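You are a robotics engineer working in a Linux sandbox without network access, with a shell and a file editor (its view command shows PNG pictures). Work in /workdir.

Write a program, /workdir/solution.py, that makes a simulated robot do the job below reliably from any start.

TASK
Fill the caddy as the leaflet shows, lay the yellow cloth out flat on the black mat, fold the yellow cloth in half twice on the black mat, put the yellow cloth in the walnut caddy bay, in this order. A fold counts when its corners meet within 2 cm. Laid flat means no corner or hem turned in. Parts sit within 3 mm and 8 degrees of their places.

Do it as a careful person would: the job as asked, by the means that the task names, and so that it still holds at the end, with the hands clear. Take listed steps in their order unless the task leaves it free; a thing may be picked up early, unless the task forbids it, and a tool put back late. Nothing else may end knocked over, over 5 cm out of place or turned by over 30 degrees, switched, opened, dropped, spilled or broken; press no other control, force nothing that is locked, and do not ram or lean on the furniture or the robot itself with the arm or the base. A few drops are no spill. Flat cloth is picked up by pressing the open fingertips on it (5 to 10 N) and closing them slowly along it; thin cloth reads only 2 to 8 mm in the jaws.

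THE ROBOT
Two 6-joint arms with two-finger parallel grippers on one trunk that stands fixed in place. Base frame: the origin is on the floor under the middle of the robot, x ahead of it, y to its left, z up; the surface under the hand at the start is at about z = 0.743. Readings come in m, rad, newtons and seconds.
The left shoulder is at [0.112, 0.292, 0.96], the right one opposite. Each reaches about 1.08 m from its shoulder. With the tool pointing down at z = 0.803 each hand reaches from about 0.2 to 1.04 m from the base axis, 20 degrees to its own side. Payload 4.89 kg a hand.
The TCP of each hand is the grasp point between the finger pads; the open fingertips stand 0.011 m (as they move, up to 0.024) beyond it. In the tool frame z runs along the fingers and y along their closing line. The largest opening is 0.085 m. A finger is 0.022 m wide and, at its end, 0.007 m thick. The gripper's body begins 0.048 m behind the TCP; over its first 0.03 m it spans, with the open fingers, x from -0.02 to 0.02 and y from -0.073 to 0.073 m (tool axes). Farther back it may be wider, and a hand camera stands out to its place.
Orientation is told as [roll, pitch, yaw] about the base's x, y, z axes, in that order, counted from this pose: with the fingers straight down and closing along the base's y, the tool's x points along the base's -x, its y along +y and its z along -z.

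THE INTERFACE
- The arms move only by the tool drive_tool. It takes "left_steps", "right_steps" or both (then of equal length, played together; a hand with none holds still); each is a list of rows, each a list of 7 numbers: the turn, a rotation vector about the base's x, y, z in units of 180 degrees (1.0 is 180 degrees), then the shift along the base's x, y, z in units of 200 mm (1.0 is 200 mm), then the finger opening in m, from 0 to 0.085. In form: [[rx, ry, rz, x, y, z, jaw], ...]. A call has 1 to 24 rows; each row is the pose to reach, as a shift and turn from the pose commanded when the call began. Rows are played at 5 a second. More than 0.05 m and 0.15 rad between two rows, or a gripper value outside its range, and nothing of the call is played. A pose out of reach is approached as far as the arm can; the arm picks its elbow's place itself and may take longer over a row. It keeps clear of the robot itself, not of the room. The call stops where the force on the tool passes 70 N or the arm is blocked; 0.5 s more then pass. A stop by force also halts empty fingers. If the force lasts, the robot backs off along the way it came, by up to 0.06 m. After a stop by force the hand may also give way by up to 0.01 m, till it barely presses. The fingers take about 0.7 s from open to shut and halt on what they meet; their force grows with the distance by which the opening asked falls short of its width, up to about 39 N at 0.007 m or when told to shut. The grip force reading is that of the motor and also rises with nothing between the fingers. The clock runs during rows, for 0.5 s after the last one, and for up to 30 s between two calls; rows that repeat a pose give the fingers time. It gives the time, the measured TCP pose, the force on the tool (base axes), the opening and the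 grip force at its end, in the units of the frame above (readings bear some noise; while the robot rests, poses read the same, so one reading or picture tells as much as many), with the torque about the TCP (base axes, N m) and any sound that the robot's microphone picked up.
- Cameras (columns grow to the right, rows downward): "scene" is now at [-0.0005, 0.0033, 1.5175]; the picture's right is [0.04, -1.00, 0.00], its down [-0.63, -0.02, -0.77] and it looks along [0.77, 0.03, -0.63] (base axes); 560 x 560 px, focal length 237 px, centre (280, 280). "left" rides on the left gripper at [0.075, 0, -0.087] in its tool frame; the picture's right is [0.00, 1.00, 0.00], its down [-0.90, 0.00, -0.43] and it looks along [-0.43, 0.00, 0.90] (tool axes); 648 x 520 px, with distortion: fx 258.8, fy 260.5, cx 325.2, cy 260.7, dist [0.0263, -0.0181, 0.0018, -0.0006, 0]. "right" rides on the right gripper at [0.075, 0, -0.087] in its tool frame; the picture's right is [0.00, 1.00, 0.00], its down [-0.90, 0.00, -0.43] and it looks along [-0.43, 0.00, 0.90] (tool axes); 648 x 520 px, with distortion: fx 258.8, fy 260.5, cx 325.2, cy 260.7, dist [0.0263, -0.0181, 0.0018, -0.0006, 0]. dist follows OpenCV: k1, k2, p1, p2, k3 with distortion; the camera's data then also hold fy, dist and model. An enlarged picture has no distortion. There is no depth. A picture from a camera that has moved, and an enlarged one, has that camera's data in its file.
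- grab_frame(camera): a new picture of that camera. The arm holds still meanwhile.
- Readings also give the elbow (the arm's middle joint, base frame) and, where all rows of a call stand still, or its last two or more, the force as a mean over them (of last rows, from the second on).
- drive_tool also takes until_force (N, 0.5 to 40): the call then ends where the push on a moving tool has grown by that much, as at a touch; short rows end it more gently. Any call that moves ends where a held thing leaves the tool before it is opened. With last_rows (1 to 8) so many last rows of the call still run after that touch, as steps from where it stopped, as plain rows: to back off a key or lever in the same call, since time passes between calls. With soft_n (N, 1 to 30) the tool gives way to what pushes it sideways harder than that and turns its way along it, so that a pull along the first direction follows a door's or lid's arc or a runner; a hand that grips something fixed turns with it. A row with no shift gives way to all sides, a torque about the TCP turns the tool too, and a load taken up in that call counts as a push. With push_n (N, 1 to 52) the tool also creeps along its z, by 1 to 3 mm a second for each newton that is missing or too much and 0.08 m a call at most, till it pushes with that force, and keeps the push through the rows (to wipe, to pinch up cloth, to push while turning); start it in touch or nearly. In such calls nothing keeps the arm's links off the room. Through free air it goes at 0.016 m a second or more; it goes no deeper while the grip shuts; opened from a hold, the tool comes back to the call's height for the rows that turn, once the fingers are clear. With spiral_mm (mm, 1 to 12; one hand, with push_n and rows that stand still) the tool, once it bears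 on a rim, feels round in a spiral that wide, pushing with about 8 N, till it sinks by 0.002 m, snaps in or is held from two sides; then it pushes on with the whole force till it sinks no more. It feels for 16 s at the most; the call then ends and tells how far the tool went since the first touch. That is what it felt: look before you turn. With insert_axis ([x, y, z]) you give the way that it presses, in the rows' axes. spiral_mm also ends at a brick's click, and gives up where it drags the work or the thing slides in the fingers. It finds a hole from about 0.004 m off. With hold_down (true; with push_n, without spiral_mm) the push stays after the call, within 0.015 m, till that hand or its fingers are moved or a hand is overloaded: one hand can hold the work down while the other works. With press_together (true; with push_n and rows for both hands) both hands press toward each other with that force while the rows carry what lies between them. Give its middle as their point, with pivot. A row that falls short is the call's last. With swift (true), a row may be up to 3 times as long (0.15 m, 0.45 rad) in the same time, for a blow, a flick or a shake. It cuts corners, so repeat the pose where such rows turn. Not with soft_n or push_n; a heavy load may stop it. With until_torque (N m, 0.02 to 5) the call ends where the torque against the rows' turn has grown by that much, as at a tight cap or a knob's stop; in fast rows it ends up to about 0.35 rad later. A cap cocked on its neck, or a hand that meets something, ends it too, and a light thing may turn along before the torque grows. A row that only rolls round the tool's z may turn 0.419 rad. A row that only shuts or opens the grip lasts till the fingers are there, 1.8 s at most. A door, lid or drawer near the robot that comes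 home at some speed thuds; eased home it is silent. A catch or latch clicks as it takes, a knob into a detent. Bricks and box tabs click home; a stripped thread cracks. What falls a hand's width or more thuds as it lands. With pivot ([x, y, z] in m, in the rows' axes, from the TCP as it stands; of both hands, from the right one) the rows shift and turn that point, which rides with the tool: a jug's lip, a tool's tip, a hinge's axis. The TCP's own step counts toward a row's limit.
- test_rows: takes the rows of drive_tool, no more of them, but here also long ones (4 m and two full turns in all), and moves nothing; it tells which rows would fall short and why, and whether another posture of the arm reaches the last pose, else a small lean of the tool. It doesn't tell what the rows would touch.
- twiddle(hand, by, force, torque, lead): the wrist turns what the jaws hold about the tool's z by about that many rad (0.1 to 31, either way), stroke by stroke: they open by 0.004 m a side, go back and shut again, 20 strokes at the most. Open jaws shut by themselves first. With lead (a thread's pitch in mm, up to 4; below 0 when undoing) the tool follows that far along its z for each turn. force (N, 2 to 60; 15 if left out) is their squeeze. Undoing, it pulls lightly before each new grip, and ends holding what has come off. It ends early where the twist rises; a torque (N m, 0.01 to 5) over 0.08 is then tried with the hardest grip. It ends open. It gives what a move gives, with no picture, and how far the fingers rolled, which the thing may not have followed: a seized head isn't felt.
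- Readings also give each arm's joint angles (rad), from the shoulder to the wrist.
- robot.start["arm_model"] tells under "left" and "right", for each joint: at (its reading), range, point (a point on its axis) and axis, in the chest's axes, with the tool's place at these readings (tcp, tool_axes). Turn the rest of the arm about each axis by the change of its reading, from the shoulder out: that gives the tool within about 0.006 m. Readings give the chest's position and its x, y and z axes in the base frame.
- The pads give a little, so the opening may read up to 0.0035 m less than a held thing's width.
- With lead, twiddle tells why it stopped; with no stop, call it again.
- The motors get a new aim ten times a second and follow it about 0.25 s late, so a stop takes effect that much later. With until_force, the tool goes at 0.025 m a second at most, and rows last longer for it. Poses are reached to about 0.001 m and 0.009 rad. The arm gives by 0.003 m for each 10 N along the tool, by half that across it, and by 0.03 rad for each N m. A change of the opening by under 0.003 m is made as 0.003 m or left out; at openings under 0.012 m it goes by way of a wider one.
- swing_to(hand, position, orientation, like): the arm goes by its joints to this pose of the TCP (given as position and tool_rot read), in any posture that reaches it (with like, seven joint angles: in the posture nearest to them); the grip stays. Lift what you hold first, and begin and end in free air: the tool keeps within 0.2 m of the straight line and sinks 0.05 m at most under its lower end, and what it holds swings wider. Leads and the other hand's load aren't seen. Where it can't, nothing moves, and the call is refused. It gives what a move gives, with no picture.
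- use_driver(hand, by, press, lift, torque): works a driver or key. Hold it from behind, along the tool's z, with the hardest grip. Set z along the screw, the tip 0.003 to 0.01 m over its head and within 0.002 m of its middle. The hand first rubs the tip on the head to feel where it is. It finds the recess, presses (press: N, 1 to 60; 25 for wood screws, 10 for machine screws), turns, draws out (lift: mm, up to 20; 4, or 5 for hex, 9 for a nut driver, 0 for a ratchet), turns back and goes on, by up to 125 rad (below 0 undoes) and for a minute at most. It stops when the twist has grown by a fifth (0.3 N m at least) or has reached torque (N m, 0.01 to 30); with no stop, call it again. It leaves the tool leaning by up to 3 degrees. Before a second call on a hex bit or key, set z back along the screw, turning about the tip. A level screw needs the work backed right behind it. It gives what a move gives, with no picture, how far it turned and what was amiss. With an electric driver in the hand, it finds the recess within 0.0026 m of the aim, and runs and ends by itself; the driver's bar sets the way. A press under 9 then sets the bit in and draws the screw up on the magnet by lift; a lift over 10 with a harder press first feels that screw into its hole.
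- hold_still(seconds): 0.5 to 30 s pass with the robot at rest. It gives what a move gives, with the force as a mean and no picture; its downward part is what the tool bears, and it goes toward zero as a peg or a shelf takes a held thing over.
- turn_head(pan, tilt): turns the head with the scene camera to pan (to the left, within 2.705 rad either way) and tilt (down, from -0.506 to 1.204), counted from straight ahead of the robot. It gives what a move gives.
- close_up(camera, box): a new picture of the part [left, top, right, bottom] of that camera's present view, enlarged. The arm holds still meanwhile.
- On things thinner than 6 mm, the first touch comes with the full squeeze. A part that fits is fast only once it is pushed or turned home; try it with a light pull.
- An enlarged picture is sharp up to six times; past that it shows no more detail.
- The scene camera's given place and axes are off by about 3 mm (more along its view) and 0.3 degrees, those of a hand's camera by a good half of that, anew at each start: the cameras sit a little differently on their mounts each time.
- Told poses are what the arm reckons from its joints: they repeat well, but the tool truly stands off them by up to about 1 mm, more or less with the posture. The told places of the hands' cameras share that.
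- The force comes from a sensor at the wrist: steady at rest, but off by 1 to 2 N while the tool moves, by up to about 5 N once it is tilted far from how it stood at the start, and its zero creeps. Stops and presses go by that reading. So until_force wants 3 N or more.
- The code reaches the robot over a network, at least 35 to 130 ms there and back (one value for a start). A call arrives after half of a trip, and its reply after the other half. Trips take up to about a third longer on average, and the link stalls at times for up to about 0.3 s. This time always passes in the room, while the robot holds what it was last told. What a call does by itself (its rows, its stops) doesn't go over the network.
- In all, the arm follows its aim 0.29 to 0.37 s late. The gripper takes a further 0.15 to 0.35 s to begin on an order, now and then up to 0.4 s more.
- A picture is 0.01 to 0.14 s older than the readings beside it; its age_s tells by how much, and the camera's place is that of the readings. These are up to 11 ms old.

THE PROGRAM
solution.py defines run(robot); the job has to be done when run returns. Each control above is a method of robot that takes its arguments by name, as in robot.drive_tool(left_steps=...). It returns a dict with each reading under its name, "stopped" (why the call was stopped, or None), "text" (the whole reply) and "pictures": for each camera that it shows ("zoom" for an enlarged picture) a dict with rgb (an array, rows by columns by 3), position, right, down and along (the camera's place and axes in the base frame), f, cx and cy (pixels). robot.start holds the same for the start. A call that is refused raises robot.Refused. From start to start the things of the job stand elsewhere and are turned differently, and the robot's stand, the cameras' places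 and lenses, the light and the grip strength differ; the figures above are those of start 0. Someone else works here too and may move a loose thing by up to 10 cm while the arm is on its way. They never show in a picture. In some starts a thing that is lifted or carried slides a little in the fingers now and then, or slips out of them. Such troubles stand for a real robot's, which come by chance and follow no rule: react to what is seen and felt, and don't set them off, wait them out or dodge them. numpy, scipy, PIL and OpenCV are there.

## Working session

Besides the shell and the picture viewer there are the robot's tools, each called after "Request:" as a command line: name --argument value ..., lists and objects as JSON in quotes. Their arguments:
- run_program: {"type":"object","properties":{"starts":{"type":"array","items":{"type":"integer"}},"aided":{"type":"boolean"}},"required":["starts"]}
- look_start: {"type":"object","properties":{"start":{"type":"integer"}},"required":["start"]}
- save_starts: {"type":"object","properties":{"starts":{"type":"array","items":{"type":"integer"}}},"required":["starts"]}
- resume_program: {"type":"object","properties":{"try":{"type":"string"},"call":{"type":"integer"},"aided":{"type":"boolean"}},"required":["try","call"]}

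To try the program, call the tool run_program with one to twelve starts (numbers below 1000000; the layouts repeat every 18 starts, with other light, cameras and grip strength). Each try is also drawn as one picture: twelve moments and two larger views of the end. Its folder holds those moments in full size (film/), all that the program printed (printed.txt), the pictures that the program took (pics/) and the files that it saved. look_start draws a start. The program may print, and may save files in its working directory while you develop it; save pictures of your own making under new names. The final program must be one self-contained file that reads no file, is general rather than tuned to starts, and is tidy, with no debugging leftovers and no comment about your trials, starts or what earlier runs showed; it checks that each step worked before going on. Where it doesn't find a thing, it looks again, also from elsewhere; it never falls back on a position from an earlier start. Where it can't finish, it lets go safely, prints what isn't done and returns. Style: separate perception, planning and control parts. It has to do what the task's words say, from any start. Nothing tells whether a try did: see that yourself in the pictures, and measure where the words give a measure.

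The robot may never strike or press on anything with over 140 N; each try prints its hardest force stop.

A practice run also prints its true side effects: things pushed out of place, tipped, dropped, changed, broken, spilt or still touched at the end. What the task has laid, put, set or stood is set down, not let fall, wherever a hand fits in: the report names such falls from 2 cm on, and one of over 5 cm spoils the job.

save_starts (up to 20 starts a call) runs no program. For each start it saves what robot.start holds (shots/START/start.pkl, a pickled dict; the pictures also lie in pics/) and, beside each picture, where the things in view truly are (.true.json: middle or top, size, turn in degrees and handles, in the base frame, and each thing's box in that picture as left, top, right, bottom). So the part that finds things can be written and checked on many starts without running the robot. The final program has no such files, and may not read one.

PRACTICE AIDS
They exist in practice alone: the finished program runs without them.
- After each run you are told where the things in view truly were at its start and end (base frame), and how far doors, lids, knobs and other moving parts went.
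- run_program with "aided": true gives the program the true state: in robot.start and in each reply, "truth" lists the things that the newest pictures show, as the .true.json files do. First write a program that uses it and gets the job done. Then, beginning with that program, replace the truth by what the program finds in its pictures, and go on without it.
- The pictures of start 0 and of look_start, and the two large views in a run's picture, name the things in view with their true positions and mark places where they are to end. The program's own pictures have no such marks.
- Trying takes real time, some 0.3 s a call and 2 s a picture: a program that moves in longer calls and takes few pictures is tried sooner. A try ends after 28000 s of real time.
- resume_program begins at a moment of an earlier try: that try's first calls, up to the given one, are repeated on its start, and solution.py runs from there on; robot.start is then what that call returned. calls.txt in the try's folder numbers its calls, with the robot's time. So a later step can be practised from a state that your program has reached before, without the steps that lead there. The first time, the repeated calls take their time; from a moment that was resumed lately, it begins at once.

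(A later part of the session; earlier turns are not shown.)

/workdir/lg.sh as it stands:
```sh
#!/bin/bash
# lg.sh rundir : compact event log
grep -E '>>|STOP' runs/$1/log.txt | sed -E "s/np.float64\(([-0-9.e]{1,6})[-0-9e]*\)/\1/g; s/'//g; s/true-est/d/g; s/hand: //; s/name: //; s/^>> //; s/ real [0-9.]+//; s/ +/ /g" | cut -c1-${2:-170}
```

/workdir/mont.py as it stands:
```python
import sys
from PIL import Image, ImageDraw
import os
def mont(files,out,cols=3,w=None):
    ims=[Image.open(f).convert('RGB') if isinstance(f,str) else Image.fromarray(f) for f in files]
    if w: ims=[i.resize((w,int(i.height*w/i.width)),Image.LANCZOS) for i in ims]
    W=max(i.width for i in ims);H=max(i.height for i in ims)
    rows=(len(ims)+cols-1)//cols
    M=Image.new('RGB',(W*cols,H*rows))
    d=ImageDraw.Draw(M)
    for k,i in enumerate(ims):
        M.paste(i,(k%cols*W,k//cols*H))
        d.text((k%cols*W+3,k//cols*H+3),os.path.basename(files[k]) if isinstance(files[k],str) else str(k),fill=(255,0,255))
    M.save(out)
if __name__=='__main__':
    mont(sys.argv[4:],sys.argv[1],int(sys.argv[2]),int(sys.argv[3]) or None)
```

Request:
run_program --starts '[0,3,9,17]' --aided true

```text
start 0: the program ran to its end; ended at 437 s after 184 calls; force stops 0; side effects: ck cloth is still touched; picture: runs/019_start0/film.png
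truly, at the start (base frame, m): table oil bottle middle [0.774, 0.377, 0.784], turned -178.0 degrees; wood soap bottle middle [0.806, 0.225, 0.78], turned -103.0 degrees; touch up pen middle [0.813, 0.435, 0.792], turned -90.0 degrees; cork block middle [0.894, 0.285, 0.763], turned 140.0 degrees; wax tin middle [0.736, 0.256, 0.758], turned 47.0 degrees; wax applicator middle [0.879, 0.463, 0.765], turned 92.0 degrees; filler stick middle [0.839, 0.501, 0.766], turned -176.0 degrees; filler stick middle [0.669, 0.337, 0.766], turned -126.0 degrees; filler stick middle [0.958, 0.379, 0.766], turned -73.0 degrees; yellow cloth middle [0.576, 0.372, 0.762], its own corners [[0.529, 0.411, 0.741], [0.563, 0.317, 0.741], [0.535, 0.358, 0.789], [0.609, 0.491, 0.741]], 20% lying open; black mat top [0.662, 0.015, 0.743], turned -90.0 degrees; walnut caddy bay top [0.601, -0.305, 0.746], turned -90.0 degrees; pen holder middle [0.747, 0.435, 0.752], turned -90.0 degrees; walnut caddy middle [0.657, -0.305, 0.757], turned -90.0 degrees
truly, at the end (base frame, m): table oil bottle middle [0.774, 0.377, 0.784], turned -178.0 degrees; wood soap bottle middle [0.806, 0.225, 0.78], turned -103.0 degrees; touch up pen middle [0.813, 0.435, 0.792], turned -90.0 degrees; cork block middle [0.894, 0.285, 0.763], turned 140.0 degrees; wax tin middle [0.736, 0.256, 0.758], turned 47.0 degrees; wax applicator middle [0.879, 0.463, 0.765], turned 92.0 degrees; filler stick middle [0.839, 0.501, 0.766], turned -176.0 degrees; filler stick middle [0.669, 0.337, 0.766], turned -126.0 degrees; filler stick middle [0.958, 0.379, 0.766], turned -73.0 degrees; yellow cloth middle [0.63, -0.036, 0.762], its own corners [[0.668, -0.012, 0.743], [0.649, 0.113, 0.744], [0.654, 0.0, 0.751],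 [0.558, -0.2, 0.802]], 42% lying open; black mat top [0.662, 0.015, 0.743], turned -90.0 degrees; walnut caddy bay top [0.601, -0.305, 0.746], turned -90.0 degrees; walnut caddy middle [0.657, -0.305, 0.757], turned -90.0 degrees; pen holder middle [0.747, 0.435, 0.752], turned -90.0 degrees

start 3: the program ran to its end; ended at 411 s after 176 calls; force stops 0; side effects: ck cloth is still touched; picture: runs/019_start3/film.png
truly, at the start (base frame, m): table oil bottle middle [0.788, 0.533, 0.784], turned 150.0 degrees; wood soap bottle middle [0.946, 0.446, 0.78], turned -131.0 degrees; touch up pen middle [0.834, 0.404, 0.792], turned -99.0 degrees; cork block middle [0.743, 0.326, 0.763], turned -26.0 degrees; wax tin middle [0.936, 0.218, 0.758], turned 126.0 degrees; wax applicator middle [0.638, 0.325, 0.765], turned 30.0 degrees; filler stick middle [0.923, 0.308, 0.766], turned 73.0 degrees; filler stick middle [0.839, 0.513, 0.766], turned 115.0 degrees; filler stick middle [0.658, 0.227, 0.766], turned 8.0 degrees; yellow cloth middle [0.555, 0.378, 0.766], its own corners [[0.503, 0.376, 0.741], [0.542, 0.266, 0.741], [0.495, 0.334, 0.753], [0.604, 0.476, 0.741]], 20% lying open; black mat top [0.662, 0.015, 0.743], turned -90.0 degrees; walnut caddy bay top [0.601, -0.305, 0.746], turned -90.0 degrees; pen holder middle [0.769, 0.415, 0.752], turned -99.0 degrees; walnut caddy middle [0.657, -0.305, 0.757], turned -90.0 degrees; leaflet middle [0.978, -0.08, 0.873], turned -87.0 degrees
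truly, at the end (base frame, m): table oil bottle middle [0.788, 0.533, 0.784], turned 150.0 degrees; wood soap bottle middle [0.946, 0.446, 0.78], turned -131.0 degrees; touch up pen middle [0.834, 0.404, 0.792], turned -99.0 degrees; cork block middle [0.743, 0.326, 0.763], turned -26.0 degrees; wax tin middle [0.936, 0.218, 0.758], turned 126.0 degrees; wax applicator middle [0.638, 0.325, 0.765], turned 30.0 degrees; filler stick middle [0.923, 0.308, 0.766], turned 73.0 degrees; filler stick middle [0.839, 0.513, 0.766], turned 115.0 degrees; filler stick middle [0.658, 0.227, 0.766], turned 8.0 degrees; yellow cloth middle [0.603, 0.021, 0.749], its own corners [[0.674, 0.032, 0.744], [0.548, -0.153, 0.743], [0.746, 0.031, 0.744], [0.558, 0.219, 0.741]], 55% lying open; black mat top [0.662, 0.015, 0.743], turned -90.0 degrees; walnut caddy bay top [0.601, -0.305, 0.746], turned -90.0 degrees; walnut caddy middle [0.657, -0.305, 0.757], turned -90.0 degrees; pen holder middle [0.769, 0.415, 0.752], turned -99.0 degrees; leaflet middle [0.978, -0.08, 0.873], turned -87.0 degrees

start 9: the program ran to its end; ended at 386 s after 163 calls; force stops 0; side effects: ck cloth is still touched; picture: runs/019_start9/film.png
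truly, at the start (base frame, m): table oil bottle middle [0.969, 0.293, 0.784], turned 84.0 degrees; wood soap bottle middle [0.787, 0.509, 0.78], turned 154.0 degrees; touch up pen middle [1.017, 0.445, 0.792], turned -85.0 degrees; cork block middle [1.065, 0.285, 0.763], turned 70.0 degrees; wax tin middle [0.834, 0.245, 0.758], turned -10.0 degrees; wax applicator middle [0.86, 0.351, 0.765], turned 169.0 degrees; filler stick middle [0.902, 0.287, 0.766], turned -119.0 degrees; filler stick middle [0.772, 0.278, 0.766], turned -164.0 degrees; yellow cloth middle [0.683, 0.343, 0.76], its own corners [[0.629, 0.346, 0.741], [0.673, 0.242, 0.741], [0.626, 0.295, 0.759], [0.711, 0.46, 0.741]], 22% lying open; black mat top [0.812, 0.015, 0.743], turned -90.0 degrees; walnut caddy bay top [0.751, -0.305, 0.746], turned -90.0 degrees; pen holder middle [0.951, 0.439, 0.752], turned -85.0 degrees
truly, at the end (base frame, m): table oil bottle middle [0.969, 0.293, 0.784], turned 84.0 degrees; wood soap bottle middle [0.787, 0.509, 0.78], turned 154.0 degrees; touch up pen middle [1.017, 0.445, 0.792], turned -85.0 degrees; cork block middle [1.065, 0.285, 0.763], turned 70.0 degrees; wax tin middle [0.834, 0.245, 0.758], turned -10.0 degrees; wax applicator middle [0.86, 0.351, 0.765], turned 169.0 degrees; filler stick middle [0.916, 0.251, 0.766], turned -59.0 degrees; filler stick middle [0.902, 0.287, 0.766], turned -119.0 degrees; filler stick middle [0.772, 0.278, 0.766], turned -164.0 degrees; yellow cloth middle [0.742, 0.014, 0.75], its own corners [[0.788, 0.03, 0.744], [0.713, -0.169, 0.747], [0.902, 0.01, 0.744], [0.724, 0.191, 0.744]], 58% lying open; black mat top [0.812, 0.015, 0.743], turned -90.0 degrees; walnut caddy bay top [0.751, -0.305, 0.746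], turned -90.0 degrees; walnut caddy middle [0.807, -0.305, 0.757], turned -90.0 degrees; pen holder middle [0.951, 0.439, 0.752], turned -85.0 degrees

start 17: the program ran to its end; ended at 355 s after 161 calls; force stops 0; side effects: ck cloth is still touched; picture: runs/019_start17/film.png
truly, at the start (base frame, m): table oil bottle middle [0.605, 0.205, 0.784], turned -38.0 degrees; wood soap bottle middle [0.772, 0.394, 0.78], turned 43.0 degrees; touch up pen middle [0.651, 0.402, 0.792], turned -89.0 degrees; cork block middle [0.62, 0.289, 0.763], turned -120.0 degrees; wax tin middle [0.851, 0.322, 0.758], turned 60.0 degrees; wax applicator middle [0.722, 0.228, 0.765], turned -35.0 degrees; filler stick middle [0.666, 0.322, 0.766], turned 165.0 degrees; filler stick middle [0.758, 0.331, 0.766], turned 180.0 degrees; filler stick middle [0.455, 0.19, 0.766], turned -102.0 degrees; yellow cloth middle [0.385, 0.294, 0.763], its own corners [[0.335, 0.298, 0.741], [0.379, 0.196, 0.741], [0.327, 0.242, 0.749], [0.446, 0.359, 0.741]], 21% lying open; black mat top [0.512, -0.035, 0.743], turned -90.0 degrees; walnut caddy bay top [0.451, -0.355, 0.746], turned -90.0 degrees; pen holder middle [0.585, 0.4, 0.752], turned -89.0 degrees; leaflet middle [0.834, -0.127, 0.873], turned -97.0 degrees; walnut caddy middle [0.507, -0.355, 0.757], turned -90.0 degrees
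truly, at the end (base frame, m): table oil bottle middle [0.605, 0.205, 0.784], turned -38.0 degrees; wood soap bottle middle [0.772, 0.394, 0.78], turned 43.0 degrees; touch up pen middle [0.651, 0.402, 0.792], turned -89.0 degrees; cork block middle [0.62, 0.289, 0.763], turned -120.0 degrees; wax tin middle [0.851, 0.322, 0.758], turned 60.0 degrees; wax applicator middle [0.722, 0.228, 0.765], turned -35.0 degrees; filler stick middle [0.666, 0.322, 0.766], turned 165.0 degrees; filler stick middle [0.758, 0.331, 0.766], turned 180.0 degrees; filler stick middle [0.455, 0.19, 0.766], turned -102.0 degrees; yellow cloth middle [0.511, -0.096, 0.761], its own corners [[0.493, -0.058, 0.744], [0.638, 0.051, 0.744], [0.501, -0.027, 0.75], [0.42, -0.253, 0.803]], 51% lying open; black mat top [0.512, -0.035, 0.743], turned -90.0 degrees; walnut caddy bay top [0.451, -0.355, 0.746], turned -90.0 degrees; walnut caddy middle [0.507, -0.355, 0.757], turned -90.0 degrees; pen holder middle [0.585, 0.4, 0.752], turned -89.0 degrees; leaflet middle [0.834, -0.127, 0.873], turned -97.0 degrees
```

```bash
cd /workdir; for r in $(ls runs | tail -4); do echo $r; ./lg.sh $r 120 | grep -v 'until_force'|grep -v -E 'calibrated|bench' | sed -E 's/\[\[.*//'| cut -c1-110; done
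```

```text
019_start0
0 relief 0.17 [5.3, 5.7, 9.8, 12.8, 13.9] {cost: None} 
pinch {left, w: 0.0027, dz: 4.0, flaw: 7.9}
1 relief 0.28 [1.1, 5.5] {cost: None} 
pinch {right, w: 0.0019, dz: 4.0, flaw: 2.3}
2 relief 0.31 [2.8, 6.4] {cost: 9.3469} 
pinch {left, w: 0.0076, dz: 4.8, flaw: 8.0}
stretched {span: 0.28051095377466856, w: [0.0015, 0.0019], way: -1}
3 relief 0.57 [1.5, 2.3, 3.3, 4.4] {cost: 9.1892} 
pinch {left, w: 0.0019, dz: 3.0, flaw: 2.9}
pinch {right, w: 0.0015, dz: 4.4, flaw: 4.6}
stretched {span: 0.19161423778802195, w: [0.0019, 0.0015], way: 1}
4 relief 0.72 [0.9, 4.7, 5.2, 5.2, 5.4] {cost: None} 
pinch {left, w: 0.0019, dz: 3.0, flaw: 2.0}
5 relief 0.45 [1.1, 6.1, 8.0] {cost: 7.6417} 
pinch {right, w: 0.0072, dz: 4.5, flaw: 2.5}
stretched {span: 0.3617274059076383, w: [0.0019, 0.0019], way: -1}
6 relief 0.45 [4.3, 4.9, 5.0] {cost: 8.4294} 
pinch {right, w: 0.0049, dz: 4.2, flaw: 6.8}
stretched {span: 0.23715554578924639, w: [0.0019, 0.0019], way: 1}
7 relief 0.75 [0.9, 1.9, 3.6, 3.6, 4.3] {cost: 7.5726} 
pinch {left, w: 0.0019, dz: 3.0, flaw: 3.1}
pinch {right, w: 0.0015, dz: 4.2, flaw: 2.3}
stretched {span: 0.2154820568253626, w: [0.0019, 0.0011], way: 1}
8 relief 0.86 [1.8, 2.9, 3.5, 5.0] {cost: 8.1289} 
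pinch {left, w: 0.0019, dz: 3.3, flaw: 4.9}
pinch {right, w: 0.0072, dz: 3.9, flaw: 3.0}
stretched {span: 0.2100320990449276, w: [0.0019, 0.0019], way: -1}
9 relief 0.86 [1.7, 3.7, 4.7, 5.5] {cost: None} 
pinch {right, w: 0.0019, dz: 4.0, flaw: 2.9}
019_start17
0 relief 0.15 [6.7, 7.6, 7.7, 10.1, 11.8, 12.9] {cost: None} 
pinch {right, w: 0.003, dz: 5.9, flaw: 9.5}
1 relief 0.18 [0.8, 10.4] {cost: None} 
pinch {left, w: 0.0019, dz: 3.2, flaw: 1.9}
2 relief 0.24 [3.0, 5.1, 5.7, 6.2, 8.3, 8.5, 9.2, 10.2, 10.4] {cost: 8.5860} 
pinch {right, w: 0.0019, dz: 3.8, flaw: 5.1}
stretched {span: 0.3314298494629837, w: [0.0019, 0.0019], way: -1}
3 relief 0.36 [2.9, 7.5] {cost: 6.0627} 
pinch {right, w: 0.0019, dz: 3.8, flaw: 4.2}
stretched {span: 0.20774180538863177, w: [0.0019, 0.0019], way: 1}
4 relief 0.73 [0.8, 4.1, 4.4, 5.0, 5.5, 6.4, 6.7, 7.2, 7.7, 15.6] {cost: 8.6442} 
5 relief 0.75 [1.0, 4.1, 4.2, 4.9, 6.1, 6.5, 6.7, 7.6, 8.3] {cost: None} 
pinch {right, w: 0.0019, dz: 3.6, flaw: 2.1}
6 relief 0.4 [1.5, 3.5] {cost: 7.8669} 
pinch {left, w: 0.0019, dz: 3.1, flaw: 4.8}
stretched {span: 0.3338405583922775, w: [0.0019, 0.0019], way: -1}
7 relief 0.45 [3.7, 5.6] {cost: 7.4659} 
pinch {left, w: 0.0056, dz: 3.9, flaw: 5.3}
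stretched {span: 0.3026615137237846, w: [0.0015, 0.0019], way: -1}
8 relief 0.53 [3.6, 3.7, 8.3] {cost: 6.8156} 
pinch {left, w: 0.0019, dz: 3.2, flaw: 4.9}
stretched {span: 0.22926761043784277, w: [0.0019, 0.0019], way: 1}
9 relief 0.81 [2.7, 3.7, 4.7, 5.6, 6.4, 7.7, 12.0] {cost: None} 
pinch {right, w: 0.0011, dz: 4.4, flaw: 3.7}
019_start3
0 relief 0.15 [6.1, 7.6, 10.0, 11.0, 11.7] {cost: None} 
pinch {right, w: 0.0043, dz: 5.5, flaw: 9.5}
1 relief 0.25 [2.8, 5.9, 10.1] {cost: None} 
pinch {left, w: 0.0056, dz: 3.5, flaw: 4.8}
2 relief 0.42 [0.7, 2.8, 4.8, 8.5] {cost: 3.2557} 
pinch {right, w: 0.002, dz: 3.2, flaw: 1.6}
stretched {span: 0.24741763895771385, w: [0.002, 0.002], way: 1}
3 relief 0.83 [1.0, 2.3, 4.5, 5.0, 7.8] {cost: 6.1378} 
pinch {left, w: 0.002, dz: 3.5, flaw: 3.5}
pinch {right, w: 0.0056, dz: 3.7, flaw: 2.2}
stretched {span: 0.20792242333511707, w: [0.002, 0.002], way: -1}
4 relief 0.76 [1.9, 2.2, 2.5, 3.8, 5.0] {cost: 7.7293} 
pinch {left, w: 0.0048, dz: 3.6, flaw: 4.2}
pinch {right, w: 0.002, dz: 3.9, flaw: 3.3}
stretched {span: 0.14957232396200343, w: [0.002, 0.002], way: -1}
#105 drive_tool t=247.1 {} | right n=12 [0.5318, -0.2165, 0.9696] [-0.003, 0.002, 0.011] w=0.0 g=29.7 F=[-0.1,
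5 relief 0.62 [1.4, 1.5, 5.2, 7.0, 7.8, 9.3] {cost: 6.0878} 
pinch {left, w: 0.002, dz: 3.4, flaw: 2.7}
pinch {right, w: 0.002, dz: 3.2, flaw: 2.5}
stretched {span: 0.26626134919305966, w: [0.002, 0.002], way: 1}
6 relief 0.82 [2.4, 3.7, 5.2, 5.5] {cost: None} 
pinch {right, w: 0.0, dz: 3.1, flaw: 3.9}
#135 drive_tool t=318.1 {} | right n=2 [0.7306, -0.117, 0.7946] [-0.002, -0.005, 1.55] w=0.0 g=29.8 F=[-0.4, 0
7 relief 0.83 [3.6, 5.3, 5.4, 6.0] {cost: None} 
pinch {left, w: 0.0, dz: 3.2, flaw: 5.4}
#146 drive_tool t=346.5 {} | left n=2 [0.7387, 0.1502, 0.7955] [0.007, 0.0, -1.533] w=0.0 g=29.9 F=[0.4, -0.1,
8 relief 0.85 [2.8, 3.8, 4.3, 5.8, 8.4] {cost: None} 
pinch {left, w: 0.002, dz: 3.4, flaw: 4.3}
9 relief 0.38 [1.2, 6.4] {cost: 7.1552} 
pinch {right, w: 0.002, dz: 3.1, flaw: 2.3}
stretched {span: 0.360300224416768, w: [0.002, 0.002], way: -1}
019_start9
0 relief 0.15 [5.5, 7.4, 8.4, 9.1, 9.2, 9.4, 9.8, 10.7, 10.8] {cost: None} 
pinch {left, w: 0.0028, dz: 6.7, flaw: 8.8}
1 relief 0.19 [0.7, 5.9] {cost: None} 
pinch {right, w: 0.002, dz: 2.8, flaw: 1.7}
2 relief 0.39 [4.8, 4.9, 5.2, 6.3, 7.4, 7.7] {cost: 7.9004} 
pinch {left, w: 0.002, dz: 3.4, flaw: 5.9}
stretched {span: 0.16743266383643657, w: [0.002, 0.002], way: 1}
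3 relief 0.74 [0.8, 3.9, 4.3, 4.6, 4.8, 5.4, 6.1, 6.5, 6.5, 7.1, 7.6] {cost: None} 
pinch {left, w: 0.002, dz: 3.6, flaw: 1.9}
4 relief 0.31 [4.3, 5.9] {cost: 7.8468} 
pinch {right, w: 0.002, dz: 3.9, flaw: 6.0}
stretched {span: 0.2781262094628499, w: [0.002, 0.002], way: 1}
5 relief 0.58 [3.8, 4.9, 5.8, 6.6, 6.7, 7.8] {cost: None} 
pinch {left, w: 0.0052, dz: 3.5, flaw: 5.2}
6 relief 0.33 [2.5, 5.6, 7.0] {cost: None} 
pinch {right, w: 0.0024, dz: 2.9, flaw: 3.5}
7 relief 0.33 [4.5, 5.1, 8.8] {cost: 9.4025} 
pinch {left, w: 0.0076, dz: 3.4, flaw: 5.8}
stretched {span: 0.3354149698419707, w: [0.002, 0.0024], way: -1}
8 relief 0.5 [1.4, 2.9, 3.5, 5.1] {cost: 3.8215} 
pinch {left, w: 0.0076, dz: 3.7, flaw: 2.3}
#144 drive_tool t=347.7 {} | left n=2 [0.8655, -0.0038, 0.7954] [0.007, 0.005, -0.967] w=0.0 g=8.2 F=[-0.2, -0
9 relief 0.5 [2.9, 3.8, 4.9, 6.0] {cost: 7.6233} 
pinch {left, w: 0.002, dz: 3.4, flaw: 5.1}
stretched {span: 0.3334543079952622, w: [0.002, 0.0024], way: -1}
```

```bash
cd /workdir; ls; wc -l src/*.py dev.py; cat vn.sh; cat solution.py; cat dev.py; ls runs | tail -12
```

```text
__pycache__
cl0.py
cl1.py
cl2.py
colstat.py
dev.py
last.sh
lg.sh
lib0.py
mont.py
pics
runs
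shots
solution.py
src
start0
t_arm.py
t_cal.py
t_cal2.py
t_col.py
t_find.py
t_find2.py
t_hand.py
t_learn.py
t_p.py
t_plan.py
t_rel.py
t_rng.py
t_sc.py
t_st.py
t_sv.py
t_tab.py
t_w.py
t_x.py
tab.py
vn.sh
vv.sh
   326 src/a_geometry.py
   105 src/b1_kit.py
   259 src/b2_see.py
   397 src/b3_parts.py
   136 src/b4_cloth.py
   223 src/b9_plan_parts.py
   151 src/b9z_plan_cloth.py
   130 src/c_control.py
   100 src/d_survey.py
   215 src/e_parts.py
   152 src/f_cloth.py
   122 dev.py
  2316 total
#!/bin/bash
# vn.sh cols width [runprefix] : v*.png of all starts of the newest (or given) run
p=${3:-$(ls -d /workdir/runs/*/ | tail -1 | sed 's/.*runs\/\([0-9]*\)_.*/\1/')}
python3 /workdir/mont.py /workdir/pics/m.png $1 $2 $(for d in $(ls -dv /workdir/runs/${p}_*/); do ls $d/${4:-v*}.png; done)
import sys,os
sys.path.insert(0,'/workdir')
from dev import *
def run(robot):
    rig=begin(robot)
    try:
        spread_out(rig,cloth_world(rig))
    except Unfinished as e: print('UNFINISHED',e)
"""dev harness: loads src/*.py into one namespace and wraps the robot with logging"""
import glob, time, pickle, os, sys, json
import numpy as np
from PIL import Image
for _f in sorted(glob.glob('/workdir/src/*.py')):
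    exec(compile(open(_f).read(), _f, 'exec'), globals())
np.set_printoptions(precision=4, suppress=True, linewidth=200)
_LOG=None
def log(*a):
    global _LOG
    if _LOG is None: _LOG=open('log.txt','a')
    print(*a,file=_LOG,flush=True)
class Spy:
    def __init__(s,robot,start=None):
        s.r=robot; s.Refused=robot.Refused; s.start=robot.start; s.truth=robot.start.get('truth'); s.n=0; s.things={}
        s.note(robot.start)
        if 'arm_model' not in s.start or len(s.start['pictures'])<3:
            st=dict(robot.hold_still(seconds=0.5)); st['arm_model']=pickle.load(open('/workdir/shots/0/start.pkl','rb'))['arm_model']
            st['pictures']={}
            for c in ('scene','left','right'):
                r=robot.grab_frame(camera=c); st['pictures'][c]=r['pictures'][c]; s.note(r)
            s.start=st
    def note(s,r):
        if r.get('truth'):
            s.truth=r['truth']
            for t in s.truth: s.things[t['name']]=t
    def __getattr__(s,name):
        def f(**kw):
            t=time.time(); r=getattr(s.r,name)(**kw); s.n+=1; s.note(r)
            m=f"#{s.n} {name} real {time.time()-t:.1f} t={r.get('time')}"
            m+=' '+str({k:v for k,v in kw.items() if 'steps' not in k})
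            for h in ('left','right'):
                if h+'_steps' in kw or (name=='hold_still'):
                    m+=f" | {h} n={len(kw.get(h+'_steps',[]))} {r[h+'_position']} {r[h+'_tool_rot']} w={r[h+'_width']} g={r[h+'_grasp_force']} F={r[h+'_wrist_force']}"
            if r.get('stopped'): m+=' STOP '+r['stopped'][:90]
            extra=[k for k in r if k not in KNOWN and not k.startswith(('left','right','chest')) and 'times;' not in k]
            if extra and name!='test_rows': m+=' EXTRA '+str({k:r[k] for k in extra})
            log(m); return r
        return f
KNOWN={'stopped','text','time','head pan, tilt','truth','pictures','taken'}
_N=[0]
def save(img,tag=''):
    img=np.ascontiguousarray(img).copy()
    if tag: cv2.putText(img,tag,(5,img.shape[0]-8),0,0.6,(0,255,255),1)
    Image.fromarray(img).save(f'v{_N[0]:03d}.png'); _N[0]+=1
def load_view(png):
    d=json.load(open(png[:-4]+'.json')); d['rgb']=np.array(Image.open(png).convert('RGB')); return View(d,os.path.basename(png)[4:-4])
def log_sightings(s,b): pickle.dump((s,b),open('sight.pkl','wb'))
def draw_pieces(v,pose,pieces,img=None,col=(255,0,0)):
    img=v.rgb.copy() if img is None else img
    for p in pieces:
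        h=cv2.convexHull(np.clip(v.project(pose.to_base(p)),-4000,4000).astype(np.float32)); cv2.polylines(img,[np.round(h*8).astype(np.int32)],True,col,1,cv2.LINE_AA,3)
    return img
NAMES={'table oil bottle':OIL,'wood soap bottle':SOAP,'touch up pen':PEN,'cork block':CORK,'wax tin':TIN,'wax applicator':APPLICATOR,'filler stick':STICK,'pen holder':HOLDER}
BENCH=[None]; LOOK=[True]; SPY=[None]; _K=[0]
def nearest_true(kind,p):
    c=[t for t in (SPY[0].truth or []) if NAMES.get(t['name']) is kind]
    return min(c,key=lambda t:dist(t['centre'],p)) if c else None
def vs_truth(th):
    t=nearest_true(th.kind,th.middle)
    if t is None: return 'no truth'
    return f"true-est {((t['centre']-th.middle)*1000).round(1)} tilt {t.get('tilt')} yaw {t.get('yaw')} (est {np.degrees(bearing(th.pose.axes[:,0])):.0f})"
def note(tag,**k):
    aided=SPY[0] is not None and SPY[0].truth is not None
    cl=SPY[0].things.get('yellow cloth') if aided else None
    if 'relief' in k:
        r=k.pop('relief'); C=k.pop('corners',()); P=k.pop('pinches',())
        pickle.dump((r.views,r.grid.low+r.grid.step*r.grid.shape[0]/2,r.grid.step*r.grid.shape[0]/2,BENCH[0],cl),open(f'n{_K[0]:03d}_{tag}.pkl','wb'))
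        a,b=relief_image(r,C,cl,P,f"{_K[0]} {tag} {r.area/0.09:.2f} {cl and cl['lies_open']}")
        Image.fromarray(a).save(f'v{_N[0]:03d}.png'); Image.fromarray(b).save(f'h{_N[0]:03d}.png'); _N[0]+=1
        log('>>',_K[0],tag,round(r.area/0.09,2),[round(c.flaw,1) for c in C],k,cl and cl['own_corners']); _K[0]+=1
    elif 'look' in k:
        rig=k.pop('look'); c=(rig.pose(LEFT).p+rig.pose(RIGHT).p)/2-0.15*UP
        if LOOK[0]: save(cv2.resize(rig.zoom('scene',c+0.22*np.array([[0,1,1],[0,-1,-1]])).rgb,(420,420),interpolation=cv2.INTER_AREA),f"{tag} {k.get('span',0):.3f}")
        log('>>',tag,k)
    elif 'views' in k:
        pickle.dump((k,SPY[0].truth),open(f'n{_K[0]:03d}_{tag}.pkl','wb'))
        v=k['views'][min(3,len(k['views'])-1)]; o=v.rgb.copy()
        for f in k.get('found',[]):
            draw_pieces(v,f.pose,pieces_of(f.kind),o); log('>>',_K[0],tag,f.kind.name,'up' if f.upright else 'LYING',f.middle,round(f.gain),round(f.quality,2),round(f.share,2),vs_truth(f) if aided else '')
        for q in v.project(k['leftover']) if 'leftover' in k else []: cv2.circle(o,tuple(int(x) for x in np.clip(q,-9,999)),0,(255,0,255),-1)
        Image.fromarray(o).save(f'n{_K[0]:03d}_{tag}.jpg'); _K[0]+=1
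    elif 'rig' in k:
        rig=k.pop('rig'); part=k.pop('part'); h=k['hand']
        th=Thing(part.kind,rig.pose(h)@k.pop('held')) if 'held' in k else part
        if aided and tag!='picked':
            v=rig.zoom(h,th.points(),30); pickle.dump((v,th,rig.pose(h),rig.width(h),SPY[0].truth),open(f'n{_K[0]:03d}_{tag}.pkl','wb'))
            Image.fromarray(draw_pieces(v,th.pose,pieces_of(th.kind))).save(f'n{_K[0]:03d}_{tag}.jpg'); _K[0]+=1
        g=k.pop('goal',None)
        log('>>',_K[0]-1,tag,part.kind.name,k,'w',rig.width(h),vs_truth(th) if aided and tag!='picked' else '', ('goal '+vs_truth(Thing(part.kind,g))) if g and aided else '')
    else: log('>>',tag,k)
def begin(robot):
    SPY[0]=Spy(robot); return Rig(SPY[0])
def relief_image(r,corners=(),truth=None,pinches=(),tag='',px=420):
    g=r.grid; P=g.points(0.0); P[...,2]=r.ground+r.height
    o=sample(r.views[0].rgb,r.views[0].project(P)).copy()
    hc=cv2.applyColorMap(np.clip(r.height/0.03*255,0,255).astype(np.uint8),cv2.COLORMAP_TURBO)[...,::-1]*r.mask[...,None]
    hc[r.doubtful]//=2; hc[~r.seen]=(60,60,60)
    out=[]
    for im in (o,hc):
        k=px/im.shape[0]; im=cv2.resize(np.ascontiguousarray(im[::-1,::-1]),(px,px),interpolation=cv2.INTER_LINEAR)
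        q=lambda xy:tuple(int(round(v)) for v in (np.array(g.shape[::-1])-0.5-g.to_pixels(xy))*k)
        if im is not None and len(out)==0:
            for c in corners:
                for e in c.edges: cv2.line(im,q(c.tip),q(c.tip+e*0.025),(0,255,0),1)
                cv2.putText(im,f'{c.flaw:.1f}',q(c.tip-c.inward*0.022+(-0.005,0.014)),0,0.42,(255,255,255),1)
            for p in pinches: cv2.line(im,q(p.spot-p.closing*p.jaw/2),q(p.spot+p.closing*p.jaw/2),(0,0,255),2)
            cv2.putText(im,tag,(4,px-6),0,0.5,(0,255,255),1)
        if truth is not None:
            for n,c in enumerate(truth['own_corners']): cv2.circle(im,q(c[:2]),2,(255,0,0),-1)
        out.append(im)
    return out

def cloth_world(rig):
    """quick start for cloth trials: calibrate, no parts; keeps the calibration for resumes"""
    key='/workdir/pics/cal_%s.pkl'%os.path.basename(os.getcwd()).split('start')[1]
    if rig.reading['time']>5 and os.path.exists(key): b,rig.errors,rig.gains=pickle.load(open(key,'rb'))
    else:
        b=set_up(rig); pickle.dump((b,rig.errors,rig.gains),open(key,'wb'))
    for h in HANDS:
        if rig.reading[h+'_grasp_force']>10: rig.jaw[h]=0
    BENCH[0]=b; return World(b)
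013_start35
013_start6
013_start9
014_start5
015_start12
016_start5
017_start5
018_start5
019_start0
019_start17
019_start3
019_start9
```

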